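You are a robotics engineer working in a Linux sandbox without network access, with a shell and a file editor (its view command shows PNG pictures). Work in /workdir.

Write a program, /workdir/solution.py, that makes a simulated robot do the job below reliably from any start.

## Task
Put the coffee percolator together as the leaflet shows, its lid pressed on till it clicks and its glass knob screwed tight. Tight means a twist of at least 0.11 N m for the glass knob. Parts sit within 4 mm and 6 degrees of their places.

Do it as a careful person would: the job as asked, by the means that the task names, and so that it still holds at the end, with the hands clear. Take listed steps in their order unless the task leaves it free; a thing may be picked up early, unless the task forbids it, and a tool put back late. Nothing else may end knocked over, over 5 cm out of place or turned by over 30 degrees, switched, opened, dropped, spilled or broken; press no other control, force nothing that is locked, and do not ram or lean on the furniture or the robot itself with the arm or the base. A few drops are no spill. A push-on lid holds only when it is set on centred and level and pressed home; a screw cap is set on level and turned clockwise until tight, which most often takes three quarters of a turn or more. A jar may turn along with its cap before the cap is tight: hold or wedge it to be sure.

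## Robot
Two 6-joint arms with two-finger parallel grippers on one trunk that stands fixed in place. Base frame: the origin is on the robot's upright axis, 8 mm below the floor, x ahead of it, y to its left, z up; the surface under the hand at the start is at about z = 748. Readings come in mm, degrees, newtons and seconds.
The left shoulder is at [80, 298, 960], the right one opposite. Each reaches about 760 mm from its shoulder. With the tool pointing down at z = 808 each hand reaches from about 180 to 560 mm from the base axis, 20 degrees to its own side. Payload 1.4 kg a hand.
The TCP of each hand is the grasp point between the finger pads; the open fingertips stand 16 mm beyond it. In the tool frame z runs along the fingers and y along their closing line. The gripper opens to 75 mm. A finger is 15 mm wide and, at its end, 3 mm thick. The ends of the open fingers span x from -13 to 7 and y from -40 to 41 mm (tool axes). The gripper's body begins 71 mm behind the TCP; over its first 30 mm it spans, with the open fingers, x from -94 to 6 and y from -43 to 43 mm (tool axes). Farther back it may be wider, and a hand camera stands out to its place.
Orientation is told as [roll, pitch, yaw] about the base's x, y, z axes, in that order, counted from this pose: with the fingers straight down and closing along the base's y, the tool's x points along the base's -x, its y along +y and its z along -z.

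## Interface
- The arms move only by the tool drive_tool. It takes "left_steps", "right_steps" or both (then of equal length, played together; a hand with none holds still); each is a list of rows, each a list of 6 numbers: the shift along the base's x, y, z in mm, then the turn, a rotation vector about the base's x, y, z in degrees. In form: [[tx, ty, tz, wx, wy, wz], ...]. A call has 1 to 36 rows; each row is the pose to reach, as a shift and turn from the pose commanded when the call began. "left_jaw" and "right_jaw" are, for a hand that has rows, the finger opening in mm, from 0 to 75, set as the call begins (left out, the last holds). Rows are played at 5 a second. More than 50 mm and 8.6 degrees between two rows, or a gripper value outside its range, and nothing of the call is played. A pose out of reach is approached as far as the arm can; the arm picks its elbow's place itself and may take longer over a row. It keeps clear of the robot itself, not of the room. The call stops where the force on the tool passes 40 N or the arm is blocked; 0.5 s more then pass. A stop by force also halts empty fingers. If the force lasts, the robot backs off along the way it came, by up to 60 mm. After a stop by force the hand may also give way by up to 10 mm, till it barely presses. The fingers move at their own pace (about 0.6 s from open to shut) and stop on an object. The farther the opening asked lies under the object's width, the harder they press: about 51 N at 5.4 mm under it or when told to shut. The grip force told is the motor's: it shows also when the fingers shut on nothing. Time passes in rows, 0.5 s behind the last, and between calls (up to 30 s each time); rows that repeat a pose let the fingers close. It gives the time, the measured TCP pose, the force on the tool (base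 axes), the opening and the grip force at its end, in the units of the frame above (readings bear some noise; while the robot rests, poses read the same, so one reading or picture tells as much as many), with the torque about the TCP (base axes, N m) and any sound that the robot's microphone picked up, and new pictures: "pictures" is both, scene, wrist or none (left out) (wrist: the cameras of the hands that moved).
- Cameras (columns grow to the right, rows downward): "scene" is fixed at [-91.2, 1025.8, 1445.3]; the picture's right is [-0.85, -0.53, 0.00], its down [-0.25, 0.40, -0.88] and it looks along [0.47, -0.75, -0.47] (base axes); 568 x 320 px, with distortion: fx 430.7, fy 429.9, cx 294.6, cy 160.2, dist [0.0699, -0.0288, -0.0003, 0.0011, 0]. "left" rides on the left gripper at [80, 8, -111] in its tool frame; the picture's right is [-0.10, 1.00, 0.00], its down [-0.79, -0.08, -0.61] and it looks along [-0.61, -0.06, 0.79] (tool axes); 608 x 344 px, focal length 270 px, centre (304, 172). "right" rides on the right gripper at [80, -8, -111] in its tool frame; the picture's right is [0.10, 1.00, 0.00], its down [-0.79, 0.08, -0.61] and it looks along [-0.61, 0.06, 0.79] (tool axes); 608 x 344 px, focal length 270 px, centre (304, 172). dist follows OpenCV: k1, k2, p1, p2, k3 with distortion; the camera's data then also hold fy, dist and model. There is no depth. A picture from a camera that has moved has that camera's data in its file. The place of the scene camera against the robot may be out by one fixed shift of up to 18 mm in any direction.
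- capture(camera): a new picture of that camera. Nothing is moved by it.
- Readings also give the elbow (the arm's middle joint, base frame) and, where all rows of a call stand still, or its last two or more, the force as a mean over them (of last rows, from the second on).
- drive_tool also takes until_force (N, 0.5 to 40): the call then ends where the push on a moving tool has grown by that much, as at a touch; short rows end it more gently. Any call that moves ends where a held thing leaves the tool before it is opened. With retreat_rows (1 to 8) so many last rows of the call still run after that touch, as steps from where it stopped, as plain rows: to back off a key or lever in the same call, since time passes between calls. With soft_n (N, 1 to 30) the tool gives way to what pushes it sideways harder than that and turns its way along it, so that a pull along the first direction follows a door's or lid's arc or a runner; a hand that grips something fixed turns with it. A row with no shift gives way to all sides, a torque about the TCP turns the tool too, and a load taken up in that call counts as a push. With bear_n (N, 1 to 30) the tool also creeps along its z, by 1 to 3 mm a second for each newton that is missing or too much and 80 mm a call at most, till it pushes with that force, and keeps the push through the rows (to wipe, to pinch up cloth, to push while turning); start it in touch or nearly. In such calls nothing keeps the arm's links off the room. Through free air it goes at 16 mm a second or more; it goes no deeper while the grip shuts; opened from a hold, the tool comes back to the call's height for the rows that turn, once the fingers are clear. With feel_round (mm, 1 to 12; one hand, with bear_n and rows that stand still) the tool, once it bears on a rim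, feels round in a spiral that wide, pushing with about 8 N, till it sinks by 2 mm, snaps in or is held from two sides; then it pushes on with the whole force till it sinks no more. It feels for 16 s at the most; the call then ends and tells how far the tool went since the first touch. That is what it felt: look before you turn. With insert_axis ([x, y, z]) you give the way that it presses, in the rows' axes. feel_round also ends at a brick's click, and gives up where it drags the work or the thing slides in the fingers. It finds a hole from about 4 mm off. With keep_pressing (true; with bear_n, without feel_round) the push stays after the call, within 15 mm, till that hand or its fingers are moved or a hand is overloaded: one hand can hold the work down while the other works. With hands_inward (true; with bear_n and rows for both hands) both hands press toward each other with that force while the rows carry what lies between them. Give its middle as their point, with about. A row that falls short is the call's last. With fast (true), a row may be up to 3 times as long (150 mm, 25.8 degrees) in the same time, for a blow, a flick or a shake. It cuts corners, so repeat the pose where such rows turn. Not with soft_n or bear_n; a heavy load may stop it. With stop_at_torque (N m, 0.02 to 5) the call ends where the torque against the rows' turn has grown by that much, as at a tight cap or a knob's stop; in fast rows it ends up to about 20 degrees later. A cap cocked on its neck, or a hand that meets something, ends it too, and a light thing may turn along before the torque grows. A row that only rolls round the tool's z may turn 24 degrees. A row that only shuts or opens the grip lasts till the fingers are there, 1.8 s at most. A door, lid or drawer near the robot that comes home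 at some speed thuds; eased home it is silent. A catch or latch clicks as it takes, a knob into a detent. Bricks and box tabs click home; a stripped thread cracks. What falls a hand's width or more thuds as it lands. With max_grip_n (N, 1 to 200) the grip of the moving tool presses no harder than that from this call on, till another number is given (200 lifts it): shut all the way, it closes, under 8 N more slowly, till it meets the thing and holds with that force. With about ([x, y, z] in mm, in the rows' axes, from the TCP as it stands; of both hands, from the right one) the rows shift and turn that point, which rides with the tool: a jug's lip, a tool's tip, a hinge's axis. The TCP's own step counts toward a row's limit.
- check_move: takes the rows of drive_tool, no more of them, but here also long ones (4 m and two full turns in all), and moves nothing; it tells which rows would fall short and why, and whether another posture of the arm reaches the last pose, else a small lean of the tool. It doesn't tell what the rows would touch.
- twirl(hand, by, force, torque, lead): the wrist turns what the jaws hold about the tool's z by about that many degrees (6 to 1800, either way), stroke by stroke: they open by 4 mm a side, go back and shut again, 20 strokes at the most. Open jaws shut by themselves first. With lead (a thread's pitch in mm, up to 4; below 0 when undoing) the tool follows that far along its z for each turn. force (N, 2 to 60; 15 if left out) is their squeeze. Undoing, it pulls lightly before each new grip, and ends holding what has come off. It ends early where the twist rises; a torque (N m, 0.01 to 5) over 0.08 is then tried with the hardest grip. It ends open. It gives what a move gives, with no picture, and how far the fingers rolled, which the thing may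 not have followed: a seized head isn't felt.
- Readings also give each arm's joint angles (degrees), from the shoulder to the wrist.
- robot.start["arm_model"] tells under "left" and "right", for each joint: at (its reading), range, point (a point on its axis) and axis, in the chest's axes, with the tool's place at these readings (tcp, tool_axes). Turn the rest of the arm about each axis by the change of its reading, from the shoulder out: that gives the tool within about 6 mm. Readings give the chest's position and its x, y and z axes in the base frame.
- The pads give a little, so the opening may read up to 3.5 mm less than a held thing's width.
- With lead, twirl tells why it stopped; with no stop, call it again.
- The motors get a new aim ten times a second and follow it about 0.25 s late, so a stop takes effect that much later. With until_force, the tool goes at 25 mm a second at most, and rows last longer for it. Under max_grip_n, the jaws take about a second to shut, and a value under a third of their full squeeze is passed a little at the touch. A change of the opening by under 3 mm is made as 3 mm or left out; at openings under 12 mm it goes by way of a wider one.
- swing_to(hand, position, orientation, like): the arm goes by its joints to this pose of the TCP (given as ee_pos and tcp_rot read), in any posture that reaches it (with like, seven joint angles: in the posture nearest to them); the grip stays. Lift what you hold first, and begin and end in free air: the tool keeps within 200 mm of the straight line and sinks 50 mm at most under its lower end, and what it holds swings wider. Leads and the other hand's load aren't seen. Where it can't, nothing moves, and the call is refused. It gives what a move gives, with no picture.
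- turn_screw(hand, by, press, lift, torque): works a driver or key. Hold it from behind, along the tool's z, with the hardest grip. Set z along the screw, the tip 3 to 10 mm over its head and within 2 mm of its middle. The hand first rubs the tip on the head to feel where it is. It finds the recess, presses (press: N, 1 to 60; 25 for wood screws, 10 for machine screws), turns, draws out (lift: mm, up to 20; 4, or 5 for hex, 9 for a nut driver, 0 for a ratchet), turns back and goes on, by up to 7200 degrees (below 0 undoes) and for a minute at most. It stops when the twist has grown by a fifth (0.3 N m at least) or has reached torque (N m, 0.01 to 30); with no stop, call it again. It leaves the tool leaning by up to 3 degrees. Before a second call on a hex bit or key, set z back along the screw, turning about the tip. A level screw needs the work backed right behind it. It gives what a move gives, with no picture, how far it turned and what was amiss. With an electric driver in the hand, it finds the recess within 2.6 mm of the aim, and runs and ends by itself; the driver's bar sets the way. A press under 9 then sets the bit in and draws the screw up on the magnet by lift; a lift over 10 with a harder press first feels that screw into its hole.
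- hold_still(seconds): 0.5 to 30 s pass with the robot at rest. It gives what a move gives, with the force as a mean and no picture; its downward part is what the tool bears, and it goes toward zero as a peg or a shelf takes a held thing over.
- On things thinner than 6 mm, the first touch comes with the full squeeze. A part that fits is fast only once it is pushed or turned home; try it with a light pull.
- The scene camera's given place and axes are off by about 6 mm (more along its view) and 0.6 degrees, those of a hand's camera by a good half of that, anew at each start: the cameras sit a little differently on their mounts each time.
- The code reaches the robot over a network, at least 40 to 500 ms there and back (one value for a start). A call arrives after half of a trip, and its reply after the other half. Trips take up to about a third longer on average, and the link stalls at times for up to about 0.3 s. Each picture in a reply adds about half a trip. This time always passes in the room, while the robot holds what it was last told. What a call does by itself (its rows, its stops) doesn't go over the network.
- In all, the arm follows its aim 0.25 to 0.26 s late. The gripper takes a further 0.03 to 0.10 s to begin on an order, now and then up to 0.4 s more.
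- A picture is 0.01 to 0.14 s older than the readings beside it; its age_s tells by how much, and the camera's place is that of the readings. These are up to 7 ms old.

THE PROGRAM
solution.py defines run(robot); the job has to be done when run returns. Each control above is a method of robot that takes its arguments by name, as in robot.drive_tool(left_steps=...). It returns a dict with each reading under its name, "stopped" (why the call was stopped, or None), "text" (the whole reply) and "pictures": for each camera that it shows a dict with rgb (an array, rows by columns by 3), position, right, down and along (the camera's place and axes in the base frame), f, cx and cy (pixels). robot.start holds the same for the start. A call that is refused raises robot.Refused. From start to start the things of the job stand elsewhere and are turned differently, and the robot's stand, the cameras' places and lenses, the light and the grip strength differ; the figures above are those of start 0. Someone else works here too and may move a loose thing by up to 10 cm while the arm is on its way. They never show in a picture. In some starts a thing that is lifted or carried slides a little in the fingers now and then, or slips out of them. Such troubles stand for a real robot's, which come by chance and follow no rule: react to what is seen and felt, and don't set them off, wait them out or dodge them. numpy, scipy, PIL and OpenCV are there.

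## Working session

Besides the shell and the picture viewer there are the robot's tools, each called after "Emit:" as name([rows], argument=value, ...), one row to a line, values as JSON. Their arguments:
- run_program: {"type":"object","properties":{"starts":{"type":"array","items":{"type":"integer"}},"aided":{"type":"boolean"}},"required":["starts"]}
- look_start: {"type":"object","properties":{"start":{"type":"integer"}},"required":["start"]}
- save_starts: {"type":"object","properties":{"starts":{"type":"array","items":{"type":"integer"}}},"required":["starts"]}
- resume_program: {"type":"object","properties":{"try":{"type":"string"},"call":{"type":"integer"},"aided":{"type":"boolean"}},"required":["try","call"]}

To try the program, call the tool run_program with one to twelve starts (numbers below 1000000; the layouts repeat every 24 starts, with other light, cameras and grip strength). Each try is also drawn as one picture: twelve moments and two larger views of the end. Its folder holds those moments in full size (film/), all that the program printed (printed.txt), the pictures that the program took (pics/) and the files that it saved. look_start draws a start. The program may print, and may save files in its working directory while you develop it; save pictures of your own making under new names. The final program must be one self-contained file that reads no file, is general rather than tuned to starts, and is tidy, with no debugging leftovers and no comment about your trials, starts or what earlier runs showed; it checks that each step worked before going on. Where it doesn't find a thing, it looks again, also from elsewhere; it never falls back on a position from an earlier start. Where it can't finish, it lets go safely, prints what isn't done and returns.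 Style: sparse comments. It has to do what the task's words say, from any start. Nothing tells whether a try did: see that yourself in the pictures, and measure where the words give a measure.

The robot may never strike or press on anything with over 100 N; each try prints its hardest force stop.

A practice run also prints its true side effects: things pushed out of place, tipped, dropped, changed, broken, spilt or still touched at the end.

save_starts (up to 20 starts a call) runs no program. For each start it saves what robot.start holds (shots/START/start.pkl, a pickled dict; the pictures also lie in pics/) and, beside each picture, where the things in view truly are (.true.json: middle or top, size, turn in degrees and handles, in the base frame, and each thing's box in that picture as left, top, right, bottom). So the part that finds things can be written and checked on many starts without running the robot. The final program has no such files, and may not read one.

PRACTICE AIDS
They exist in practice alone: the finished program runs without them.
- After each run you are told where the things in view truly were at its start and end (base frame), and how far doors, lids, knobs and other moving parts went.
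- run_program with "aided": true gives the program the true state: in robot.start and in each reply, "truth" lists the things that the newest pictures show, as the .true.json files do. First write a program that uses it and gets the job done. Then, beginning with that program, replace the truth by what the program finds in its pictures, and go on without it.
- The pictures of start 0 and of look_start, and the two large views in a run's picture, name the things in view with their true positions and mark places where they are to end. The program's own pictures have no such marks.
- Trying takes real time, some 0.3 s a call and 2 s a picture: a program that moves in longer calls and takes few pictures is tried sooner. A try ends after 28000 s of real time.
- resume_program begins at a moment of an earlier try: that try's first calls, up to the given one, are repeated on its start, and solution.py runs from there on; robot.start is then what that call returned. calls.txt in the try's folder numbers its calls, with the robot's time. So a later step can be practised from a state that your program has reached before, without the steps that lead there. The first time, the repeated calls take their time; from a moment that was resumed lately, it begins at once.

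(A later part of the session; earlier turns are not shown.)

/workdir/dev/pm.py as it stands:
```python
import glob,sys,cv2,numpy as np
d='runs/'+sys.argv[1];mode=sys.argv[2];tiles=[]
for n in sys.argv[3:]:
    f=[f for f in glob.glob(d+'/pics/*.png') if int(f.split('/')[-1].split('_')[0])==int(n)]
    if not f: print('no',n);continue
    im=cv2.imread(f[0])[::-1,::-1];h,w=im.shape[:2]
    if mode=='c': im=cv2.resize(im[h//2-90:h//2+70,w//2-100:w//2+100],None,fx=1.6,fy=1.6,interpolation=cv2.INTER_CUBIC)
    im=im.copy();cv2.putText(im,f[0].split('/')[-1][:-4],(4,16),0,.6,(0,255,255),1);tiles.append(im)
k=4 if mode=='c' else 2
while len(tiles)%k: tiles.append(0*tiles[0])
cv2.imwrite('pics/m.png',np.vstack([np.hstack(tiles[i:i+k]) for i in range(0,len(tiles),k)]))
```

```bash
cd /workdir; ls runs/080_start541/pics | grep png | sort -n | head -70 | tr '\n' ' '; cat mod/30_see.py
```

```text
000_left.png 000_right.png 000_scene.png 007_left.png 009_left.png 012_left.png 015_left.png 017_left.png 020_left.png 022_right.png 025_right.png 027_right.png 030_right.png 032_right.png 035_right.png 038_left.png 043_left.png 045_left.png 057_left.png 060_left.png 063_left.png 070_left.png 071_right.png 074_left.png 075_right.png 088_left.png 089_right.png 091_right.png 095_right.png 102_right.png 103_left.png 108_right.png 109_left.png 111_right.png 112_left.png 119_right.png 120_left.png 122_right.png 123_left.png 125_right.png 126_left.png 132_right.png 133_left.png 138_right.png 139_left.png 144_right.png 145_left.png 147_right.png 148_left.png 156_right.png 157_left.png 161_right.png 162_left.png 164_right.png 165_left.png 168_right.png 169_left.png 171_right.png 172_left.png 174_right.png 175_left.png 178_right.png 179_left.png 187_right.png 188_left.png 190_right.png 191_left.png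 194_right.png 195_left.png 201_right.png # ---------------------------------------------------------------- seeing

def ramp(x, low, high):
    return np.clip((x - low) / (high - low), 0, 1)


@dataclass(eq=False)
class Station:
    """Where a picture was taken from: joint readings, a correction of the tool's pose, and what is expected of that."""
    arm: Limb
    q: np.ndarray
    fix: np.ndarray = field(default_factory=lambda: np.zeros(6))
    expected: np.ndarray = field(default_factory=lambda: np.zeros(6))
    slack: tuple = (0.5, 0.5, 0.5, 0.1, 0.1, 0.1)

    def frames(self):
        return chain(self.arm.side, self.q, self.arm.errors)

    def camera(self):
        return self.frames()[6] @ motion(self.fix) @ self.arm.mount


class View:
    """A hand camera's picture."""

    def __init__(self, reply, arm, other):
        picture = reply["pictures"][arm.name]
        self.rgb, self.f = picture["rgb"], picture["f"]
        self.centre = np.array([picture["cx"], picture["cy"]]) - 0.5
        self.arm, self.opening = arm, reply[arm.name + "_opening"]
        self.station = Station(arm, solve_joints(arm.side, camera_pose(picture) @ inv(arm.told_mount))[0])
        self.other = Station(other, other.read_joints(reply))
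        self.other_opening = reply[other.name + "_opening"]
        self.backdrop = None
        rgb = self.rgb.astype("f4")
        grey = rgb.mean(2, keepdims=True)
        self.image = cv2.GaussianBlur(2 * rgb - grey, (0, 0), 0.5)
        self.light = cv2.GaussianBlur(grey, (0, 0), 3) + 20
        self.update()

    def update(self):
        self.X = self.station.camera()
        beside = inv(self.X) @ self.other.frames()[6]
        self.clear = self.uncovered([apply(inv(self.arm.mount), piece) for piece in hand_pieces(self.opening)[:-1]], 3)
        self.clear &= self.uncovered([apply(beside, piece) for piece in hand_pieces(self.other_opening) + list(CAMERA_PIECES)], 1)
        self.clear = np.pad(self.clear[4:-4, 4:-4], 4)

    def uncovered(self, pieces, margin):
        covered = np.zeros(self.rgb.shape[:2], "u1")
        for piece in pieces:
            if piece[:, 2].min() > 5:
                cv2.fillConvexPoly(covered, cv2.convexHull(self.project(piece).round().astype("i4")), 1)
        return cv2.dilate(covered, np.ones((2 * margin + 1,) * 2, "u1")) == 0

    @property
    def tool(self):
        return self.X @ inv(self.arm.mount)

    def shift(self, by):
        """Takes the picture to have been made that far from where the readings say, and only roughly there."""
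        self.station.fix[:3] += by @ self.tool[:3, :3]
        self.station.expected, self.station.slack = self.station.fix.copy(), (5, 5, 5, 0.3, 0.3, 0.3)
        self.update()

    def project(self, points):
        return self.centre + self.f * points[..., :2] / np.maximum(points[..., 2:], 1)

    def pixels(self, points):
        return self.project(apply(inv(self.X), points))

    def index(self, uv):
        rows, columns = self.clear.shape
        return np.clip(uv[..., 1] + 0.5, 0, rows - 1).astype(int), np.clip(uv[..., 0] + 0.5, 0, columns - 1).astype(int)

    def without(self, things):
        """The clear pixels that none of these things covers."""
        hulls = [apply(inv(self.X) @ thing.X, thing.shape.hull).reshape(-1, 18, 3) for thing in things]
        return self.clear & self.uncovered([pair for rings in hulls for pair in np.hstack([rings[:-1], rings[1:]])], 2)

    def tint(self):
        """Warmth, greenness and brightness."""
        r, g, b = np.log(cv2.GaussianBlur(self.rgb.astype("f4"), (0, 0), 0.9) + 6).transpose(2, 0, 1)
        return np.dstack([r - b, g - (r + b) / 2, (r + g + b) / 3])

    @cached_property
    def layers(self):
        """Edge strength in eight directions, then how well each of the parts' colours fits."""
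        smooth = cv2.GaussianBlur(self.image, (0, 0), 0.6)
        gx, gy = (cv2.Sobel(smooth, -1, *order, scale=1 / 8) / self.light[..., None] for order in ((1, 0), (0, 1)))
        xx, yy, xy = (cv2.GaussianBlur(p.mean(2), (0, 0), 0.7) for p in (gx * gx, gy * gy, gx * gy))
        total = xx + yy + 0.014 ** 2
        edges = [np.maximum(((xx - yy) * np.cos(a) + 2 * xy * np.sin(a)) / total, 0) ** 2 for a in np.arange(8) * np.pi / 4]
        edges = [e - cv2.blur(e, (21, 21)) for e in edges]
        return (np.array(edges + self.colours()) * 127).astype("i1")

    def colours(self):
        warm, green, bright = cv2.split(self.tint() - self.arm.table_tint)
        rough = np.sqrt(cv2.GaussianBlur((bright - cv2.GaussianBlur(bright, (0, 0), 3)) ** 2, (0, 0), 1.5))
        blue = ramp(-warm, 0.2, 0.4) * ramp(-green, 0.03, 0.06)
        gold = ramp(warm, 0.15, 0.3) * ramp(green, 0.01, 0.05)
        red = ramp(warm, 0.1, 0.3) * ramp(-green, 0.06, 0.14)
        grey = ramp(-warm, 0.03, 0.08) * ramp(warm, -0.32, -0.24) * ramp(bright, -1.3, -0.9)
        wire = ramp(-abs(warm + 0.05), -0.2, -0.12) * ramp(rough, 0.02, 0.06) * ramp(bright, -1.1, -0.7)
        table = ramp(-abs(warm - 0.01), -0.075, -0.045) * ramp(-abs(green), -0.03, -0.018) * ramp(bright, -0.7, -0.5)
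        return [blue, gold, red, grey, wire, table * ramp(-rough, -0.08, -0.04)]

    def on_plane(self, height):
        """Where each pixel's ray meets a level plane."""
        rows, columns = self.clear.shape
        uv = grid(np.arange(rows), np.arange(columns))[:, ::-1]
        rays = np.c_[(uv - self.centre) / self.f, np.ones(len(uv))] @ self.X[:3, :3].T
        reach = (height - self.X[2, 3]) / np.minimum(rays[:, 2:], -1e-3)
        return (self.X[:3, 3] + rays * reach).reshape(rows, columns, 3)

    def match(self, Z, points, tangents, sigma, contrast=0.04):
        """Ties model edges, placed by Z in the camera's frame, to the nearest edges of the picture."""
        x = apply(Z, points)
        uv = self.project(x)
        along = unit(self.project(apply(Z, points + 0.1 * tangents)) - uv)
        normal = along[:, ::-1] * (1, -1)
        offsets = span(round(12 * sigma) / 4 + 0.75, 0.25)
        lines = uv[:, None] + normal[:, None] * offsets[:, None]
        values = sum(cv2.remap(self.image, (lines + along[:, None] * k).astype("f4"), None, cv2.INTER_LINEAR,
                               borderMode=cv2.BORDER_REPLICATE) for k in (-1.5, -0.5, 0.5, 1.5)) / 4
        slope = norm(values[:, 4:] - values[:, :-4], axis=2) / 3 ** 0.5 / self.light[self.index(uv)][:, None]
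        before, middle, after, offsets = slope[:, :-2], slope[:, 1:-1], slope[:, 2:], offsets[3:-3]
        merit = (middle > before) * (middle >= after) * middle ** 2 / (middle ** 2 + contrast ** 2)
        merit *= np.exp(-0.5 * (offsets / sigma) ** 2)
        best = np.arange(len(uv)), merit.argmax(1)
        bend = np.minimum(before[best] - 2 * middle[best] + after[best], -1e-6)
        gap = offsets[best[1]] + np.clip(0.125 * (before[best] - after[best]) / bend, -0.2, 0.2)
        pull = np.c_[normal, -(normal * x[:, :2]).sum(1) / x[:, 2]] * (self.f / x[:, 2:]) @ Z[:3, :3]
        J = np.c_[pull, np.cross(points, pull) * RAD]
        weight = merit[best] / (1 + merit[best].sum() / 30) / max(sigma, 0.8) ** 2
        return Sighting(self.station, Z, J.T @ (J * weight[:, None]), J.T @ (weight * gap), merit[best].mean(), len(uv))

    def shows(self, thing, points, others):
        Z = inv(self.X) @ thing.X
        x = apply(Z, points)
        seen = self.clear[self.index(self.project(x))] & (x[:, 2] > 20)
        for other in others:
            if other is not thing and seen.any():
                seen[seen] = ~other.shape.hides(apply(inv(other.X) @ thing.X, points[seen]), (inv(other.X) @ self.X)[:3, 3])
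        return seen

    def outline(self, thing, others):
        eye = (inv(thing.X) @ self.X)[:3, 3]
        points, tangents = thing.shape.edges(eye, 2.5 * norm(eye - thing.shape.height * UP) / self.f)
        seen = self.shows(thing, points, others)
        return points[seen], tangents[seen], seen.mean()

    def sight(self, thing, sigma, others=()):
        points, tangents, share = self.outline(thing, others)
        if len(points) < 8:
            return None
        sighting = self.match(inv(self.X) @ thing.X, points, tangents, min(sigma, 1) if thing.shape is SPRING else sigma)
        sighting.thing, sighting.share = thing, share
        ray = points.mean(0) - inv(sighting.Z)[:3, 3]
        sighting.loosen(np.r_[ray, 0, 0, 0] * thing.shape.rough / norm(points.std(0)))
        return sighting

    def rater(self, thing, others):
        """A function that rates changes of the thing's pose by the edges and colour in the picture."""
        Z = inv(self.X) @ thing.X
        if self.backdrop:
            return self.change_rater(Z)
        points, tangents, _ = self.outline(thing, others)
        points, tangents = (a[::1 + len(points) // 160] for a in (points, tangents))
        slant = bearing(self.project(apply(Z, points + 0.1 * tangents)) - self.project(apply(Z, points)))
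        skin = thing.shape.skin
        skin = skin[self.shows(thing, skin, others) & ~thing.shape.hides(skin, inv(Z)[:3, 3])]
        layer = np.r_[np.round(slant / 22.5 + 4).astype(int) % 8, np.full(len(skin), thing.shape.colour)]
        weights = np.r_[np.full(len(points), 1 / (len(points) + 20)), np.full(len(skin), 0.15 / (len(skin) + 5))]
        coils = [self.coil_rater(Z)] if thing.shape is SPRING and norm(Z[:3, 3]) < 220 else []

        def rate(changes):
            rows, columns = self.landing(np.vstack([points, skin]), Z @ changes)
            score = (self.layers[layer, rows, columns] * self.clear[rows, columns]) @ weights / 127
            return np.mean([score, *(1.5 * coil(changes) for coil in coils)], 0)
        return rate

    def coil_rater(self, Z):
        """Any coil could pass for the spring's end, so this rates how well stripes fill its length and no more."""
        middle = SPRING.height / 2 * UP
        u, v = unit(self.project(apply(Z, middle)) - self.project(Z[:3, 3]))
        grey = cv2.GaussianBlur(np.log(self.rgb.mean(2) + 15), (0, 0), 0.8)
        bend = sum(w * cv2.Sobel(grey, -1, 2 - k, k, scale=1 / 4) for k, w in enumerate((u * u, 2 * u * v, v * v)))
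        stripes = 0.6 - 1 / (1 + (cv2.GaussianBlur(abs(bend), (0, 0), 1) / 0.03) ** 2)
        ray = unit(middle - inv(Z)[:3, 3])
        across = unit(np.cross(ray, UP))
        half = 9.5 * norm(ray[:2]) + 6.3 * abs(ray[2])
        spots = grid(span(4.5, 1.5), span(half + 4, 1))
        weights = np.where(abs(spots[:, 1]) < half + 0.5, 1, -0.5) / (14 * half)
        return lambda changes: stripes[self.landing(middle + spots @ [across, np.cross(across, ray)], Z @ changes)] @ weights

    def change_rater(self, Z):
        """From afar the spring has no clear edges, so this rates how well it covers what is new against the backdrop."""
        gain = np.median((self.rgb + 1.0) / (self.backdrop.rgb + 1.0))
        change = cv2.GaussianBlur(np.log((self.rgb + 25.0) / (gain * self.backdrop.rgb + 25)), (0, 0), 0.6)
        new = (2 * ramp(norm(change, axis=2), 0.1, 0.3) - 1) * self.clear
        spots = grid(span(7, 1), np.arange(-1.5, 20)) @ [unit(np.cross(inv(Z)[:3, 3], UP)), UP]
        return lambda changes: new[self.landing(spots, Z @ changes)].mean(1)

    def landing(self, points, poses):
        """The pixels of the points, for each of many poses in the camera's frame."""
        points = np.c_[points, np.ones(len(points))].astype("f4")
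        return self.index(self.project(points @ poses[:, :3].transpose(0, 2, 1).astype("f4")))

    def votes(self, shape, places, clear):
        """For an upright shape at each place: sums and counts of its edges, its colour and table around it."""
        sums = np.zeros((2, 3, len(places)))
        into = inv(self.X).astype("f4")
        middle = apply(into, places + shape.height / 2 * UP)
        margin = self.f * shape.radius / np.maximum(middle[:, 2:], 1)
        in_picture = (abs(self.project(middle) - self.centre) < self.centre + margin).all(1)
        near = in_picture & (middle[:, 2] > 50) & (norm(middle, axis=1) < 620)
        eye = self.X[:3, 3] - places
        bins = (norm(eye[:, :2], axis=1) // 30) * 100 + np.clip(eye[:, 2] // 30, 0, 99)
        for key in np.unique(bins[near]):
            chosen = np.flatnonzero(near & (bins == key))
            points, tangents, skin, around = shape.pattern(key // 100 * 30 + 15, key % 100 * 30 + 15)
            facing = bearing(eye[chosen])
            axes = np.stack([direction(facing), direction(facing + 90), np.tile(UP, (len(chosen), 1))], 1) @ into[:3, :3].T
            origin = apply(into, places[chosen])[:, None]
            uv = self.project(origin + points @ axes)
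            slant = bearing(self.project(origin + (points + 0.1 * tangents) @ axes) - uv)
            groups = ((uv, np.round(slant / 22.5 + 4).astype(int) % 8), (self.project(origin + skin @ axes), shape.colour),
                      (self.project(origin + around @ axes), TABLE))
            for k, (spots, layer) in enumerate(groups):
                rows, columns = self.index(spots)
                seen = clear[rows, columns] / max(rows.shape[1], 1)
                sums[:, k, chosen] = (self.layers[layer, rows, columns] * seen).sum(1) / 127, seen.sum(1)
        return sums * np.minimum(330 / norm(middle, axis=1), 1) ** 2


@dataclass(eq=False)
class Sighting:
    """The normal equations of a thing's pose in one picture, about the pose Z."""
    station: Station
    Z: np.ndarray
    H: np.ndarray
    b: np.ndarray
    quality: float
    count: int
    thing: Thing = None
    share: float = 1.0
    misfit: float = 0.0

    def loosen(self, error):
        """Allows for an error of the pose of about this size and direction."""
        pull = self.H @ error
        self.H, self.b = self.H - np.outer(pull, pull) / (1 + pull @ error), self.b - pull * (self.b @ error) / (1 + pull @ error)


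def adjust(sightings, table, arms=(), slack=1.0, doubt=np.inf):
    """One least-squares step for the things, the stations and the given arms. Returns the table's height."""
    things, stations = (list(dict.fromkeys(getattr(s, key) for s in sightings)) for key in ("thing", "station"))
    slots, size = {}, 1
    for block in things + stations + list(arms):
        width = 42 if block in arms else 6
        slots[block], size = np.arange(size, size + width), size + width
    H, b = np.zeros((size, size)), np.zeros(size)

    def add(where, J, weight, pull):
        H[np.ix_(where, where)] += J.T @ weight @ J
        b[where] += J.T @ pull

    H[0, 0] = 1e-3 if arms else 1e9
    for thing in things:
        if thing.on_table:
            thing.expected[2, 3] = table
        weight = inv(thing.spread @ thing.spread.T)
        J = np.c_[np.eye(6), [0, 0, -thing.on_table, 0, 0, 0]]
        add(np.r_[slots[thing], 0], J, weight, weight @ twist(inv(thing.X) @ thing.expected))
    for station in stations:
        weight = np.diag((np.array(station.slack) * slack) ** -2)
        add(slots[station], np.eye(6), weight, weight @ (station.expected - station.fix))
    for arm in arms:
        add(slots[arm], np.eye(42), LINK_ERROR_WEIGHTS, -LINK_ERROR_WEIGHTS @ arm.errors)
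    frames = {station: station.frames() for station in stations}
    for s in sightings:
        station, links = s.station, frames[s.station]
        error = twist(inv(links[6] @ motion(station.fix) @ station.arm.mount @ s.Z) @ s.thing.X)
        pull = s.b - s.H @ error
        s.misfit = pull @ np.linalg.solve(s.H + 1e-3 * np.eye(6), pull) + norm(station.fix / station.slack / slack) ** 2
        where, J = [slots[s.thing], slots[station]], [np.eye(6), -carry(links[6], s.thing.X)]
        if station.arm in arms:
            where.append(slots[station.arm])
            J += [-carry(link, s.thing.X) for link in links]
        trust = 1 / (1 + s.misfit / doubt)
        add(np.concatenate(where), np.hstack(J), s.H * trust, pull * trust)
    step = np.linalg.solve(H, b)
    for thing in things:
        thing.X = thing.X @ motion(step[slots[thing]])
    for station in stations:
        station.fix = station.fix + step[slots[station]]
    for arm in arms:
        arm.errors = arm.errors + step[slots[arm]]
    return table + step[0]


def fit(views, things, table, others=(), sigmas=(2, 1.5, 1, 0.8, 0.8), slack=1.0):
    """Draws the things onto their edges in the views."""
    sightings = []
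    for sigma in sigmas:
        sightings = [s for view in views for thing in things if (s := view.sight(thing, sigma, [*things, *others]))]
        adjust(sightings, table, slack=slack)
        for view in views:
            view.X = view.station.camera()
    return sightings


def seek(views, thing, others=()):
    """Moves the thing to its best pose within its slack, by sampling ever closer round the best ones."""
    raters = [view.rater(thing, others) for view in views]
    random = np.random.default_rng(0)
    steps = random.normal(size=(3000, 6)) * random.uniform(0.2, 1.4, (3000, 1))
    for spread in (0.3, 0.15, 0.08, 0):
        steps[:, 5] = 0
        moves = steps * thing.slack
        changes = np.tile(np.eye(4), (len(steps), 1, 1))
        changes[:, :3, :3] = Rotation.from_rotvec(moves[:, 3:], degrees=True).as_matrix()
        changes[:, :3, 3] = moves[:, :3] + thing.pivot * (UP - changes[:, :3, 2])
        scores = np.mean([rate(changes) for rate in raters], 0) - 0.008 * (steps ** 2).sum(1)
        best = steps[np.argsort(-scores)[:50]]
        steps = np.vstack([best, np.repeat(best, 24, 0) + spread * random.normal(size=(1200, 6)) * random.random((1200, 6))])
    thing.X = thing.X @ changes[scores.argmax()]
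    return scores.max()


def quality(sightings, thing):
    own = [s for s in sightings if s.thing is thing]
    return sum(s.quality * s.count for s in own) / (sum(s.count for s in own) + 3)


def fit_mount(views):
    """Finds where a camera truly sits on its hand, from the outline of the fingers."""
    arm = views[0].arm
    given = inv(arm.mount)
    Z = given
    ends = list(zip(FINGER_EDGE[:-1], FINGER_EDGE[1:], (10, 8, 8, 6, 8, 1, 3, 8, 10, 14, 14)))
    points = np.vstack([a + (np.arange(n)[:, None] + 0.5) / n * (b - a) for a, b, n in ends])
    tangents = np.vstack([np.tile(unit(b - a), (n, 1)) for a, b, n in ends])
    J = carry(np.eye(4), arm.mount)
    weight = J.T @ np.diag(np.array([3, 3, 3, 0.3, 0.3, 0.3]) ** -2.0) @ J
    for sigma in (10, 8, 6, 4, 3, 2, 2, 1.5, 1, 1, 0.8):
        found = [view.match(Z, (points + (0, view.opening / 2, 0)) * flip, tangents * flip, sigma, 0.2)
                 for view in views for flip in ((1, 1, 1), (1, -1, 1))]
        pull = sum(s.b for s in found) + weight @ twist(inv(Z) @ given)
        Z = Z @ motion(np.linalg.solve(sum(s.H for s in found) + weight, pull))
    arm.mount = inv(Z)


def fit_table_tint(views, table):
    """The commonest warm tint in the middle of the work area is the table's."""
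    samples = []
    for view in views:
        inside = (abs(view.on_plane(table)[..., :2] - (480, 20)) < (190, 240)).all(2)
        samples.append(view.tint()[inside & view.clear])
    samples = np.vstack(samples)
    samples = samples[(samples[:, 0] > -0.05) & (samples[:, 2] > np.percentile(samples[:, 2], 90) - 0.5)]
    tint = np.median(samples, 0)
    for width in (0.1, 0.05, 0.03):
        tint = np.median(samples[abs(samples[:, 0] - tint[0]) < width], 0)
    views[0].arm.table_tint = tint


def likeness(views, shape, places, others=()):
    """How well an upright shape at each of the places fits the views, from 0 to about 1."""
    sums, counts = sum(view.votes(shape, places, view.without(others)) for view in views)
    edges, colour, around = np.maximum(sums, 0) / (counts + 0.15)
    return 2 * edges * (0.05 + 0.95 * colour) * (0.3 + 0.7 * around)


def likely_places(views, shape, places):
    """Those places at which at least one view, and a fair share of all, shows the shape's colour."""
    hits, seen = np.zeros((2, len(places)))
    for view in views:
        at = view.index(view.pixels(places + shape.skin.mean(0)))
        size = int(shape.radius * 1.3) | 1
        hits += view.clear[at] & (cv2.blur(view.layers[shape.colour].astype("u1"), (size, size))[at] > 15)
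        seen += view.clear[at]
    return places[hits > 0.3 * seen]


def peaks(places, scores, count, apart):
    found = []
    scores = scores.copy()
    while len(found) < count and len(scores) and scores.max() > 0:
        found.append(places[scores.argmax()])
        scores[norm(places - found[-1], axis=1) < apart] = 0
    return found
```

```bash
cd /workdir && python3 dev/pm.py 080_start541 f 88 89 102 103 108 109 111 112
```

```text
(no output)
```

View /workdir/pics/m.png

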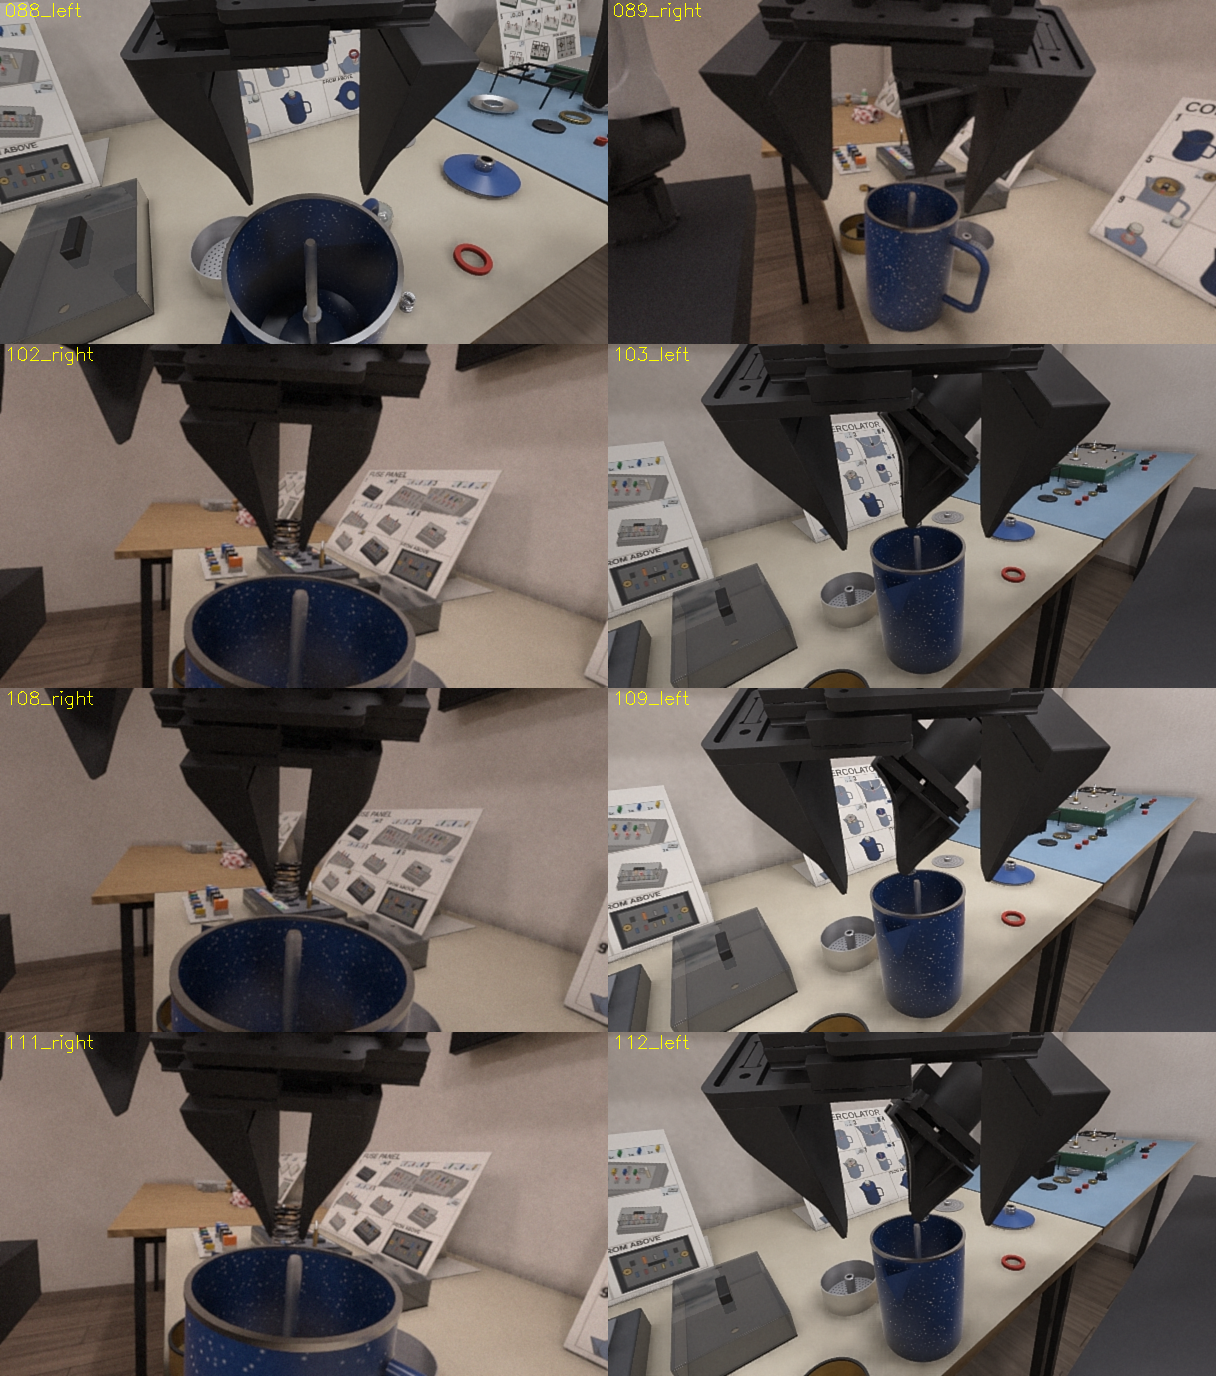

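```bash
cd /workdir && cat > dev/zm.py <<'E'
# zoom: python3 dev/zm.py RUN cx cy half picnums...
import glob,sys,cv2,numpy as np
d='runs/'+sys.argv[1];tiles=[]
cx,cy,hh=map(int,sys.argv[2:5])
for n in sys.argv[5:]:
    f=[f for f in glob.glob(d+'/pics/*.png') if int(f.split('/')[-1].split('_')[0])==int(n)]
    if not f: print('no',n);continue
    im=cv2.imread(f[0])[::-1,::-1]
    im=cv2.resize(im[cy-hh:cy+hh,cx-hh:cx+hh],(300,300),interpolation=cv2.INTER_CUBIC)
    im=(255*(im/255.)**.7).astype('u1');cv2.putText(im,f[0].split('/')[-1][:-4],(4,16),0,.6,(0,255,255),1);tiles.append(im)
k=4
while len(tiles)%k: tiles.append(0*tiles[0])
cv2.imwrite('pics/m.png',np.vstack([np.hstack(tiles[i:i+k]) for i in range(0,len(tiles),k)]))
E
python3 dev/zm.py 080_start541 305 190 50 91 95 102 103 108 109 111 112 119 120 122 123 125 126 132 133; cat mod/50_plan.py
```

```text
# ---------------------------------------------------------------- planning

FINGERTIP, PAD = np.array([6.8, 0, 15.5]), np.array([1, 0, 8])
BACK = pose((0, 0, -55))
PITCHES = np.r_[15:45:3, 45:54:1.5, 54:60:0.75, 60:90:3]
STEM_TIP, TUBE_TOP, NECK_TOP = 161.0, 129.0, 180.0
RELAY_COST = 45
ARMS_APART = 55


@dataclass
class Handling:
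    """How a part is gripped: across its middle, or by a wall at some radius.

    Meets, let_go and sits are heights of its foot above the pot's.
    """
    grips: tuple
    width: float
    force: float
    steepest: float
    meets: float
    let_go: float
    sits: float
    wall: float = 0
    fallen_grips: tuple = ()


HANDLING = {
    POT: Handling((128, 133, 138), 16, 200, 0, 0, 0, 0, wall=54),
    STEM: Handling((128,), 12, 40, 54, 150, 4, 4, fallen_grips=(128, 95, 35)),
    SPRING: Handling((9, 12), 15, 15, 50, STEM_TIP, 122, 70, fallen_grips=(10,)),
    BASKET: Handling((18, 26), 15, 40, 50, STEM_TIP, 118, 90),
    FILTER: Handling((13, 22), 22, 30, 45, STEM_TIP, 108, 93),
    PLATE: Handling((5, 7), 22, 40, 50, STEM_TIP, 137, 130),
    LID: Handling((22, 27), 26, 40, 36, 150, 142, 142),
    RING: Handling((4,), 6, 15, 36, NECK_TOP, 176, 162, wall=17.2, fallen_grips=(4,)),
    KNOB: Handling((3.5, 8), 41, 25, 36, NECK_TOP, 178, 170.1, fallen_grips=(7,)),
}


def filled(pieces):
    points = np.vstack([(piece[:, None] * s + piece * (1 - s)).reshape(-1, 3) for piece in pieces for s in (0.17, 0.33, 0.5)])
    return thinned(np.vstack([*pieces, points]))


def thinned(points):
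    return points[np.unique(np.round(points / 14), axis=0, return_index=True)[1]]


@lru_cache
def hand_points(opening):
    return filled([*hand_pieces(opening), *CAMERA_PIECES, grid((-80, -8), (-36, 36), (-275, -200))])


def forearm_points(arm, X):
    elbow, wrist = (frame[:3, 3] for frame in chain(arm.side, solve_joints(arm.side, X)[0])[2:4])
    aside = 30 * direction(bearing(wrist - elbow) + 90)
    return np.vstack([np.linspace(elbow, wrist, 10) - 35 * UP + side * aside for side in (-1, 0, 1)])


def strain(arm, X):
    """A cost for poses near or past the arm's limits."""
    errors = arm.errors.reshape(7, 6)
    q = solve_joints(arm.side, shifted(X, -errors[0, :3]))[0] - (errors[:6, 3:] * JOINT_AXES).sum(1)
    stretch = solve_joints(arm.side, X)[1] - np.clip(direction(q[..., 0]) @ errors[0, :3], -8, 3)
    camera = (X @ arm.mount)[..., :3, 3] - errors[0, :3]
    past = np.max([np.maximum(JOINT_LOW - q, q - JOINT_HIGH).max(-1) * 4, stretch - FULL_STRETCH, 200 - stretch,
                   np.minimum(TRUNK_FRONT - camera[..., 0], TRUNK_TOP - camera[..., 2])], 0)
    return np.maximum(past + 24, 0) ** 2 / 40 + IMPOSSIBLE * (past > 0)


def grasp_pose(place, heading, pitch):
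    X = tool_pose((0, 0, 0), heading, pitch)
    return shifted(X, place - apply(X, FINGERTIP) - 1.5 * ramp(pitch, 50, 27) * direction(heading))


def within_reach(arm, X, pivot=FINGERTIP, most=3, spare=0):
    """Leans the tool a little about the pivot if the elbow would otherwise not have this many degrees to spare."""
    leaning = (X @ pose(pivot, (0, -lean, 0)) @ pose(-pivot) for lean in np.arange(0, most + 0.1, 0.5))
    return next((Y for Y in leaning if (q := arm.joints_for(Y)) is not None and q[2] > JOINT_LOW[2] + spare), X)


def stages(poses):
    return [between(A, B, s) for A, B in zip(poses, poses[1:]) for s in np.linspace(0, 1, 2 + int(distance(A, B) / 25))[1:]]


def sweep(points, *poses):
    return np.vstack([apply(X, points) for X in stages(poses)])


def space_taken(arm, points, *poses):
    return thinned(np.vstack([part for X in (poses[0], *stages(poses)) for part in (apply(X, points), forearm_points(arm, X))]))


def way_up(arm, X, points, posts, level):
    """The cost and end of the best straight way from X to where the hand and its load are above this level."""
    rise = level - apply(X, points)[:, 2].min()
    if rise <= 0:
        return 0, X
    inward = bearing(arm.root - X[:3, 3])
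    options = []
    for back, aside in [(0, 0), *product((25, 60, 100, 160), (0, -50, 50))]:
        end = shifted(X, rise * UP + back * direction(inward + aside))
        cost = 3 * strain(arm, end) + back / 50
        if cost < IMPOSSIBLE:
            cost += nearness(gap_to(sweep(points, X, end), posts))
        options.append((cost, end))
        if cost < 4:
            break
    return min(options, key=first)


def route(scene, arm, start, goal, points, heights=(), but=()):
    """The cost and poses of a way that leads over everything, or at one of the given heights if that is clear."""
    posts = scene.posts(but)
    options = []
    for level in (*np.add(scene.table, heights), max(posts[1:, 3].max(initial=0), scene.table + 160) + 30):
        (up, A), (down, B) = (way_up(arm, X, points, posts, level) for X in (start, goal))
        across = sweep(points, A, B)
        sway = 4 + 8 * norm(A[2, :3] - B[2, :3])
        cost = up + down + nearness(gap_to(across, posts) - sway) + scene.strangeness(across) + (level - scene.table) / 30
        cost += strain(arm, between(A, B, 0.5)) + IMPOSSIBLE * (across[:, 2].min() < scene.table + 10)
        options.append((cost, [X for X in (A, B) if X is not start and X is not goal] + [goal]))
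    return min(options, key=first)


def work_costs(arm, shape, pot_foot):
    """For each pitch, the cost of putting the part into a pot that stands there."""
    handling = HANDLING[shape]
    X = pose(pot_foot + handling.grips[0] * UP, (0, 0, bearing(pot_foot - arm.root))) @ UPRIGHT_GRASPS
    costs = sum(strain(arm, shifted(X, height * UP)) for height in (handling.let_go, max(handling.meets, STEM_TIP) + 32))
    return costs + IMPOSSIBLE * (PITCHES > handling.steepest)


UPRIGHT_GRASPS = np.array([grasp_pose(np.zeros(3), 0, pitch) for pitch in PITCHES])


@dataclass(eq=False)
class Grasp:
    arm: Arm
    X: np.ndarray
    pitch: int
    height: float
    cost: float
    points: np.ndarray
    jaw: float
    pull: np.ndarray = None


@lru_cache
def approach_points(shape):
    return thinned(np.vstack([hand_points(HANDLING[shape].width + 22) - (0, 0, back) for back in (0, 22, 44, 66)]))


def grounding(scene, X):
    gap = apply(X, np.vstack([CAMERA_PIECES[0], HAND_PIECES[0], FINGER_PIECES[2]]))[:, 2].min() - scene.table
    return max(10 - gap, 0) ** 2 / 4 + IMPOSSIBLE * (gap < 1)


def grasp_at(scene, shape, arm, X, pitch, height, cost):
    points = np.vstack([apply(X, approach_points(shape)), forearm_points(arm, X)])
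    cost += grounding(scene, X) + scene.strangeness(points)
    low = points[points[:, 2] < max(scene.table + 230, X[2, 3])]
    return Grasp(arm, X, pitch, height, cost, low, HANDLING[shape].width + 22)


def fallen_poses(scene, thing, height, end):
    """Costs and poses for gripping a lying part, heading to its top (end 0) or foot (180) and leaning away from its foot."""
    handling, axis = HANDLING[thing.shape], thing.X[:3, 2]
    fingers = np.vstack(hand_pieces(handling.width + 22)[:2]) + (0, 0, 3)
    skews = (0, -25, 25) if thing.shape is SPRING else (0,)
    for side, aside, roll, pitch in product({-handling.wall, handling.wall}, skews, span(90, 15), range(-38, 60, 6)):
        X = pose(apply(thing.X, height * UP), roll * axis) @ tool_pose((0, 0, 0), bearing(axis) + end + aside, pitch)
        X = X @ pose((0, side, 0) - PAD)
        slope, too_low = abs(X[2, 1]), max(scene.table + 2 - apply(X, fingers)[:, 2].min(), 0)
        if slope < 0.55 and too_low < 5:
            yield abs(aside) / 3 + 20 * slope + too_low + (58 - pitch if end else pitch + 38), shifted(X, too_low * UP)


def fallen_grasps(scene, thing, arm, height, end):
    options = []
    for cost, X in fallen_poses(scene, thing, height, end):
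        cost += 2 * strain(arm, np.array([X, X @ BACK])).max()
        if cost < IMPOSSIBLE:
            grasp = grasp_at(scene, thing.shape, arm, X, 0, height, cost)
            if thing.shape is STEM:
                grasp.cost += nearness(hands_gap(grasp.points, apply(thing.X, STEM.hull[STEM.hull[:, 2] < 10])) - 3)
            line_of_sight = apply(X, np.linspace(arm.mount[:3, 3], PAD, 10)[:-3])
            options.append(replace(grasp, points=np.vstack([grasp.points, line_of_sight])))
    return sorted(options, key=lambda grasp: grasp.cost)


def far_grasps(scene, shape, foot):
    """Rolled on its side the hand reaches farther, and its shut fingertips can pull a part nearer by the hole."""
    options, height = [], shape.height + 2
    for arm, aside, roll, pitch in product(scene.arms, span(24, 12), (-60, 60, -80, 80), range(44, 78, 2)):
        out = direction(bearing(foot - arm.root))
        X = tool_pose((0, 0, 0), bearing(out) + aside, pitch) @ pose(turn=roll * UP)
        X = shifted(X, foot + height * UP + 3 * out - apply(X, FINGERTIP))
        if (cost := 2 * strain(arm, X) + 2 * pitch + abs(aside) / 3) < IMPOSSIBLE:
            grasp = grasp_at(scene, shape, arm, X, -1, height, cost)
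            options.append(replace(grasp, points=np.vstack([grasp.points, grasp.points - 55 * out]), jaw=0, pull=-55 * out))
    return options


def grasps(scene, shape, foot):
    """All ways to get at a part that stands there, cheapest first."""
    handling = HANDLING[shape]
    options = []
    for arm, aside, height, side in product(scene.arms, span(60, 12), handling.grips, {-handling.wall, handling.wall}):
        heading = bearing(foot - arm.root) + aside
        poses = pose(foot + height * UP + side * direction(heading + 90), (0, 0, heading)) @ UPRIGHT_GRASPS
        costs = (abs(PITCHES - (40 if shape in (POT, STEM) else 24)) / 6) ** 1.5 + (aside / 25) ** 2
        costs += 2 * np.maximum(strain(arm, poses), strain(arm, poses @ BACK))
        costs += 3 * (height - handling.grips[0]) + max(-arm.side * foot[1], 0) / 30
        if shape is POT:
            wall_spanned = (POT_HEIGHT - height) * np.tan(PITCHES * RAD)
            costs += IMPOSSIBLE * ((wall_spanned > 33) | (abs(np.cos((heading - scene.handle) * RAD)) < 0.55))
        options += [grasp_at(scene, shape, arm, poses[k], k, height, costs[k]) for k in np.flatnonzero(costs < IMPOSSIBLE)]
    if shape not in (POT, STEM, SPRING, KNOB) and all(grasp.cost > 2 * RELAY_COST for grasp in options):
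        options = far_grasps(scene, shape, foot) or options
    return sorted((grasp for grasp in options if grasp.cost < IMPOSSIBLE), key=lambda grasp: grasp.cost)


def best_grasp(options, shape, posts, pot_foot=None):
    """The cheapest grasp among the posts, and its cost. Given the pot's place, it must also serve to put the part in."""
    best, work = (IMPOSSIBLE, None), {}
    for grasp in options:
        cost = grasp.cost
        if cost >= best[0]:
            break
        if pot_foot is not None:
            if grasp.arm not in work:
                work[grasp.arm] = work_costs(grasp.arm, shape, pot_foot)
            cost += work[grasp.arm][grasp.pitch]
        if cost < best[0]:
            best = min(best, (cost + nearness(gap_to(grasp.points, posts)), grasp), key=first)
    return best


class Outlook:
    """Rates how hard the rest of the job would be with one thing standing elsewhere."""

    def __init__(self, scene, moved):
        self.scene, self.moved = scene, moved
        self.parts = [shape for shape in PARTS if shape in scene.things or shape is moved]
        self.options, self.posts = {}, {}
        for i, shape in enumerate(self.parts):
            self.posts[shape] = scene.posts([moved, *self.parts[:i + 1]])
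            if shape is not moved:
                options = grasps(scene, shape, scene.things[shape].foot)
                for grasp in options:
                    grasp.cost += min(nearness(gap_to(grasp.points, self.posts[shape])), 2 * RELAY_COST)
                self.options[shape] = sorted(options, key=lambda grasp: grasp.cost)

    def reach_cost(self, places):
        near, far = np.sort([norm((places - arm.root)[..., :2], axis=-1) for arm in self.scene.arms], 0)
        cost = np.maximum(abs(near - 420) - 50, 0) ** 2 / 300
        return cost + np.maximum(far - 540, 0) ** 2 / (600 if self.moved is POT else 6000)

    def cost(self, foot, turn=0):
        own = self.scene.posts_of(self.moved, foot, turn)
        pot_foot = foot if self.moved is POT else self.scene.things[POT].foot
        total = self.reach_cost(foot)
        for shape in self.parts:
            if shape is self.moved:
                return total + best_grasp(grasps(self.scene, shape, foot), shape, self.posts[shape], pot_foot)[0]
            effort = best_grasp(self.options[shape], shape, own, pot_foot)[0]
            if effort > RELAY_COST:
                effort = min(effort, RELAY_COST + best_grasp(self.options[shape], shape, own)[0], 300)
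            total += effort
        return total

    def free_places(self, arm, count):
        places, posts = self.scene.places(10), self.scene.posts([self.moved])
        places = places[norm((places - arm.root)[:, :2], axis=1) < 670]
        gap = (norm(places[:, None, :2] - posts[:, :2], axis=2) - posts[:, 2]).min(1) - self.moved.radius
        room = self.scene.room_at(places) - self.moved.radius
        costs = self.reach_cost(places) + np.maximum(70 - gap, 0) ** 2 / 100 + np.maximum(45 - room, 0) ** 2 / 60
        return peaks(places, (gap > 14) * (room > 8) / (1 + costs), count, 25 if self.moved is POT else 50)


def stand_for(outlook, start, hold):
    """The best place to set down a held thing: its cost, the poses that lead to just above it, and the turn."""
    scene, shape, arm, Z = outlook.scene, hold.shape, hold.arm, hold.Z
    held = start @ Z
    body = np.vstack([shape.hull, apply(pose(turn=(0, 0, scene.handle - bearing(held[:3, 0]))), np.vstack([HANDLE, SPOUT]))])
    points = np.vstack([hand_points(HANDLING[shape].width + 22), apply(Z, body if shape is POT else shape.hull)])
    posts, options = scene.posts([shape]), []
    for foot in outlook.free_places(arm, 40 if shape is POT else 12):
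        later = None
        for cost, aside, lean in hold.stances():
            heading = bearing(foot - arm.root) + aside
            down, turn = pose(foot, (0, 0, heading)) @ shape.leaning(lean) @ inv(Z), heading - bearing(held[:3, 0])
            X = shifted(down, 14 * UP)
            near = np.vstack([apply(down, points), apply(down @ BACK, hand_points(50))])
            cost += strain(arm, np.array([X, down @ BACK])).max() + grounding(scene, down)
            cost += nearness(gap_to(near, posts)) + scene.strangeness(near)
            if cost < IMPOSSIBLE:
                later = outlook.cost(foot, turn) if later is None or shape is POT else later
                options.append((cost + later + norm(foot - held[:3, 3]) / 60, X, turn))
    best = (3 * IMPOSSIBLE, None, 0)
    for cost, X, turn in sorted(options, key=first)[:40]:
        if cost < best[0]:
            way, poses = route(scene, arm, start, X, points, (14, 60), [shape])
            best = min(best, (cost + way, poses, turn), key=first)
    return best


def looking_at(arm, target, heading, pitch, away):
    X = tool_pose((0, 0, 0), heading, pitch)
    return shifted(X, target - apply(X @ arm.mount, away * unit(np.array([0, -0.12, 1]))))


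def hands_gap(points, others):
    return cKDTree(others).query(points, distance_upper_bound=200)[0].min()


def lookout(scene, arm, target, busy, heading_of_other, best_pitch):
    """A pose from which this arm sees the target well and from the side, clear of the other arm's points."""
    points, posts = hand_points(75), scene.posts()
    options = []
    for aside, pitch, away in product(span(45, 15), (20, 30, 40), (250, 280, 320, 370, 430)):
        heading = bearing(target - arm.root) + aside
        X = looking_at(arm, target, heading, pitch, away)
        cost = strain(arm, X) + away / 20 + abs(pitch - best_pitch) / 3 + abs(aside) / 20
        cost += 20 * np.cos((heading - heading_of_other) * RAD) ** 2
        if cost < min(options, key=first, default=[IMPOSSIBLE])[0]:
            cost += nearness(gap_to(apply(X, points), posts) - 12)
            cost += nearness(hands_gap(space_taken(arm, points, X), busy) - ARMS_APART + 10)
        options.append((cost, X))
    return min(options, key=first)[1]
```

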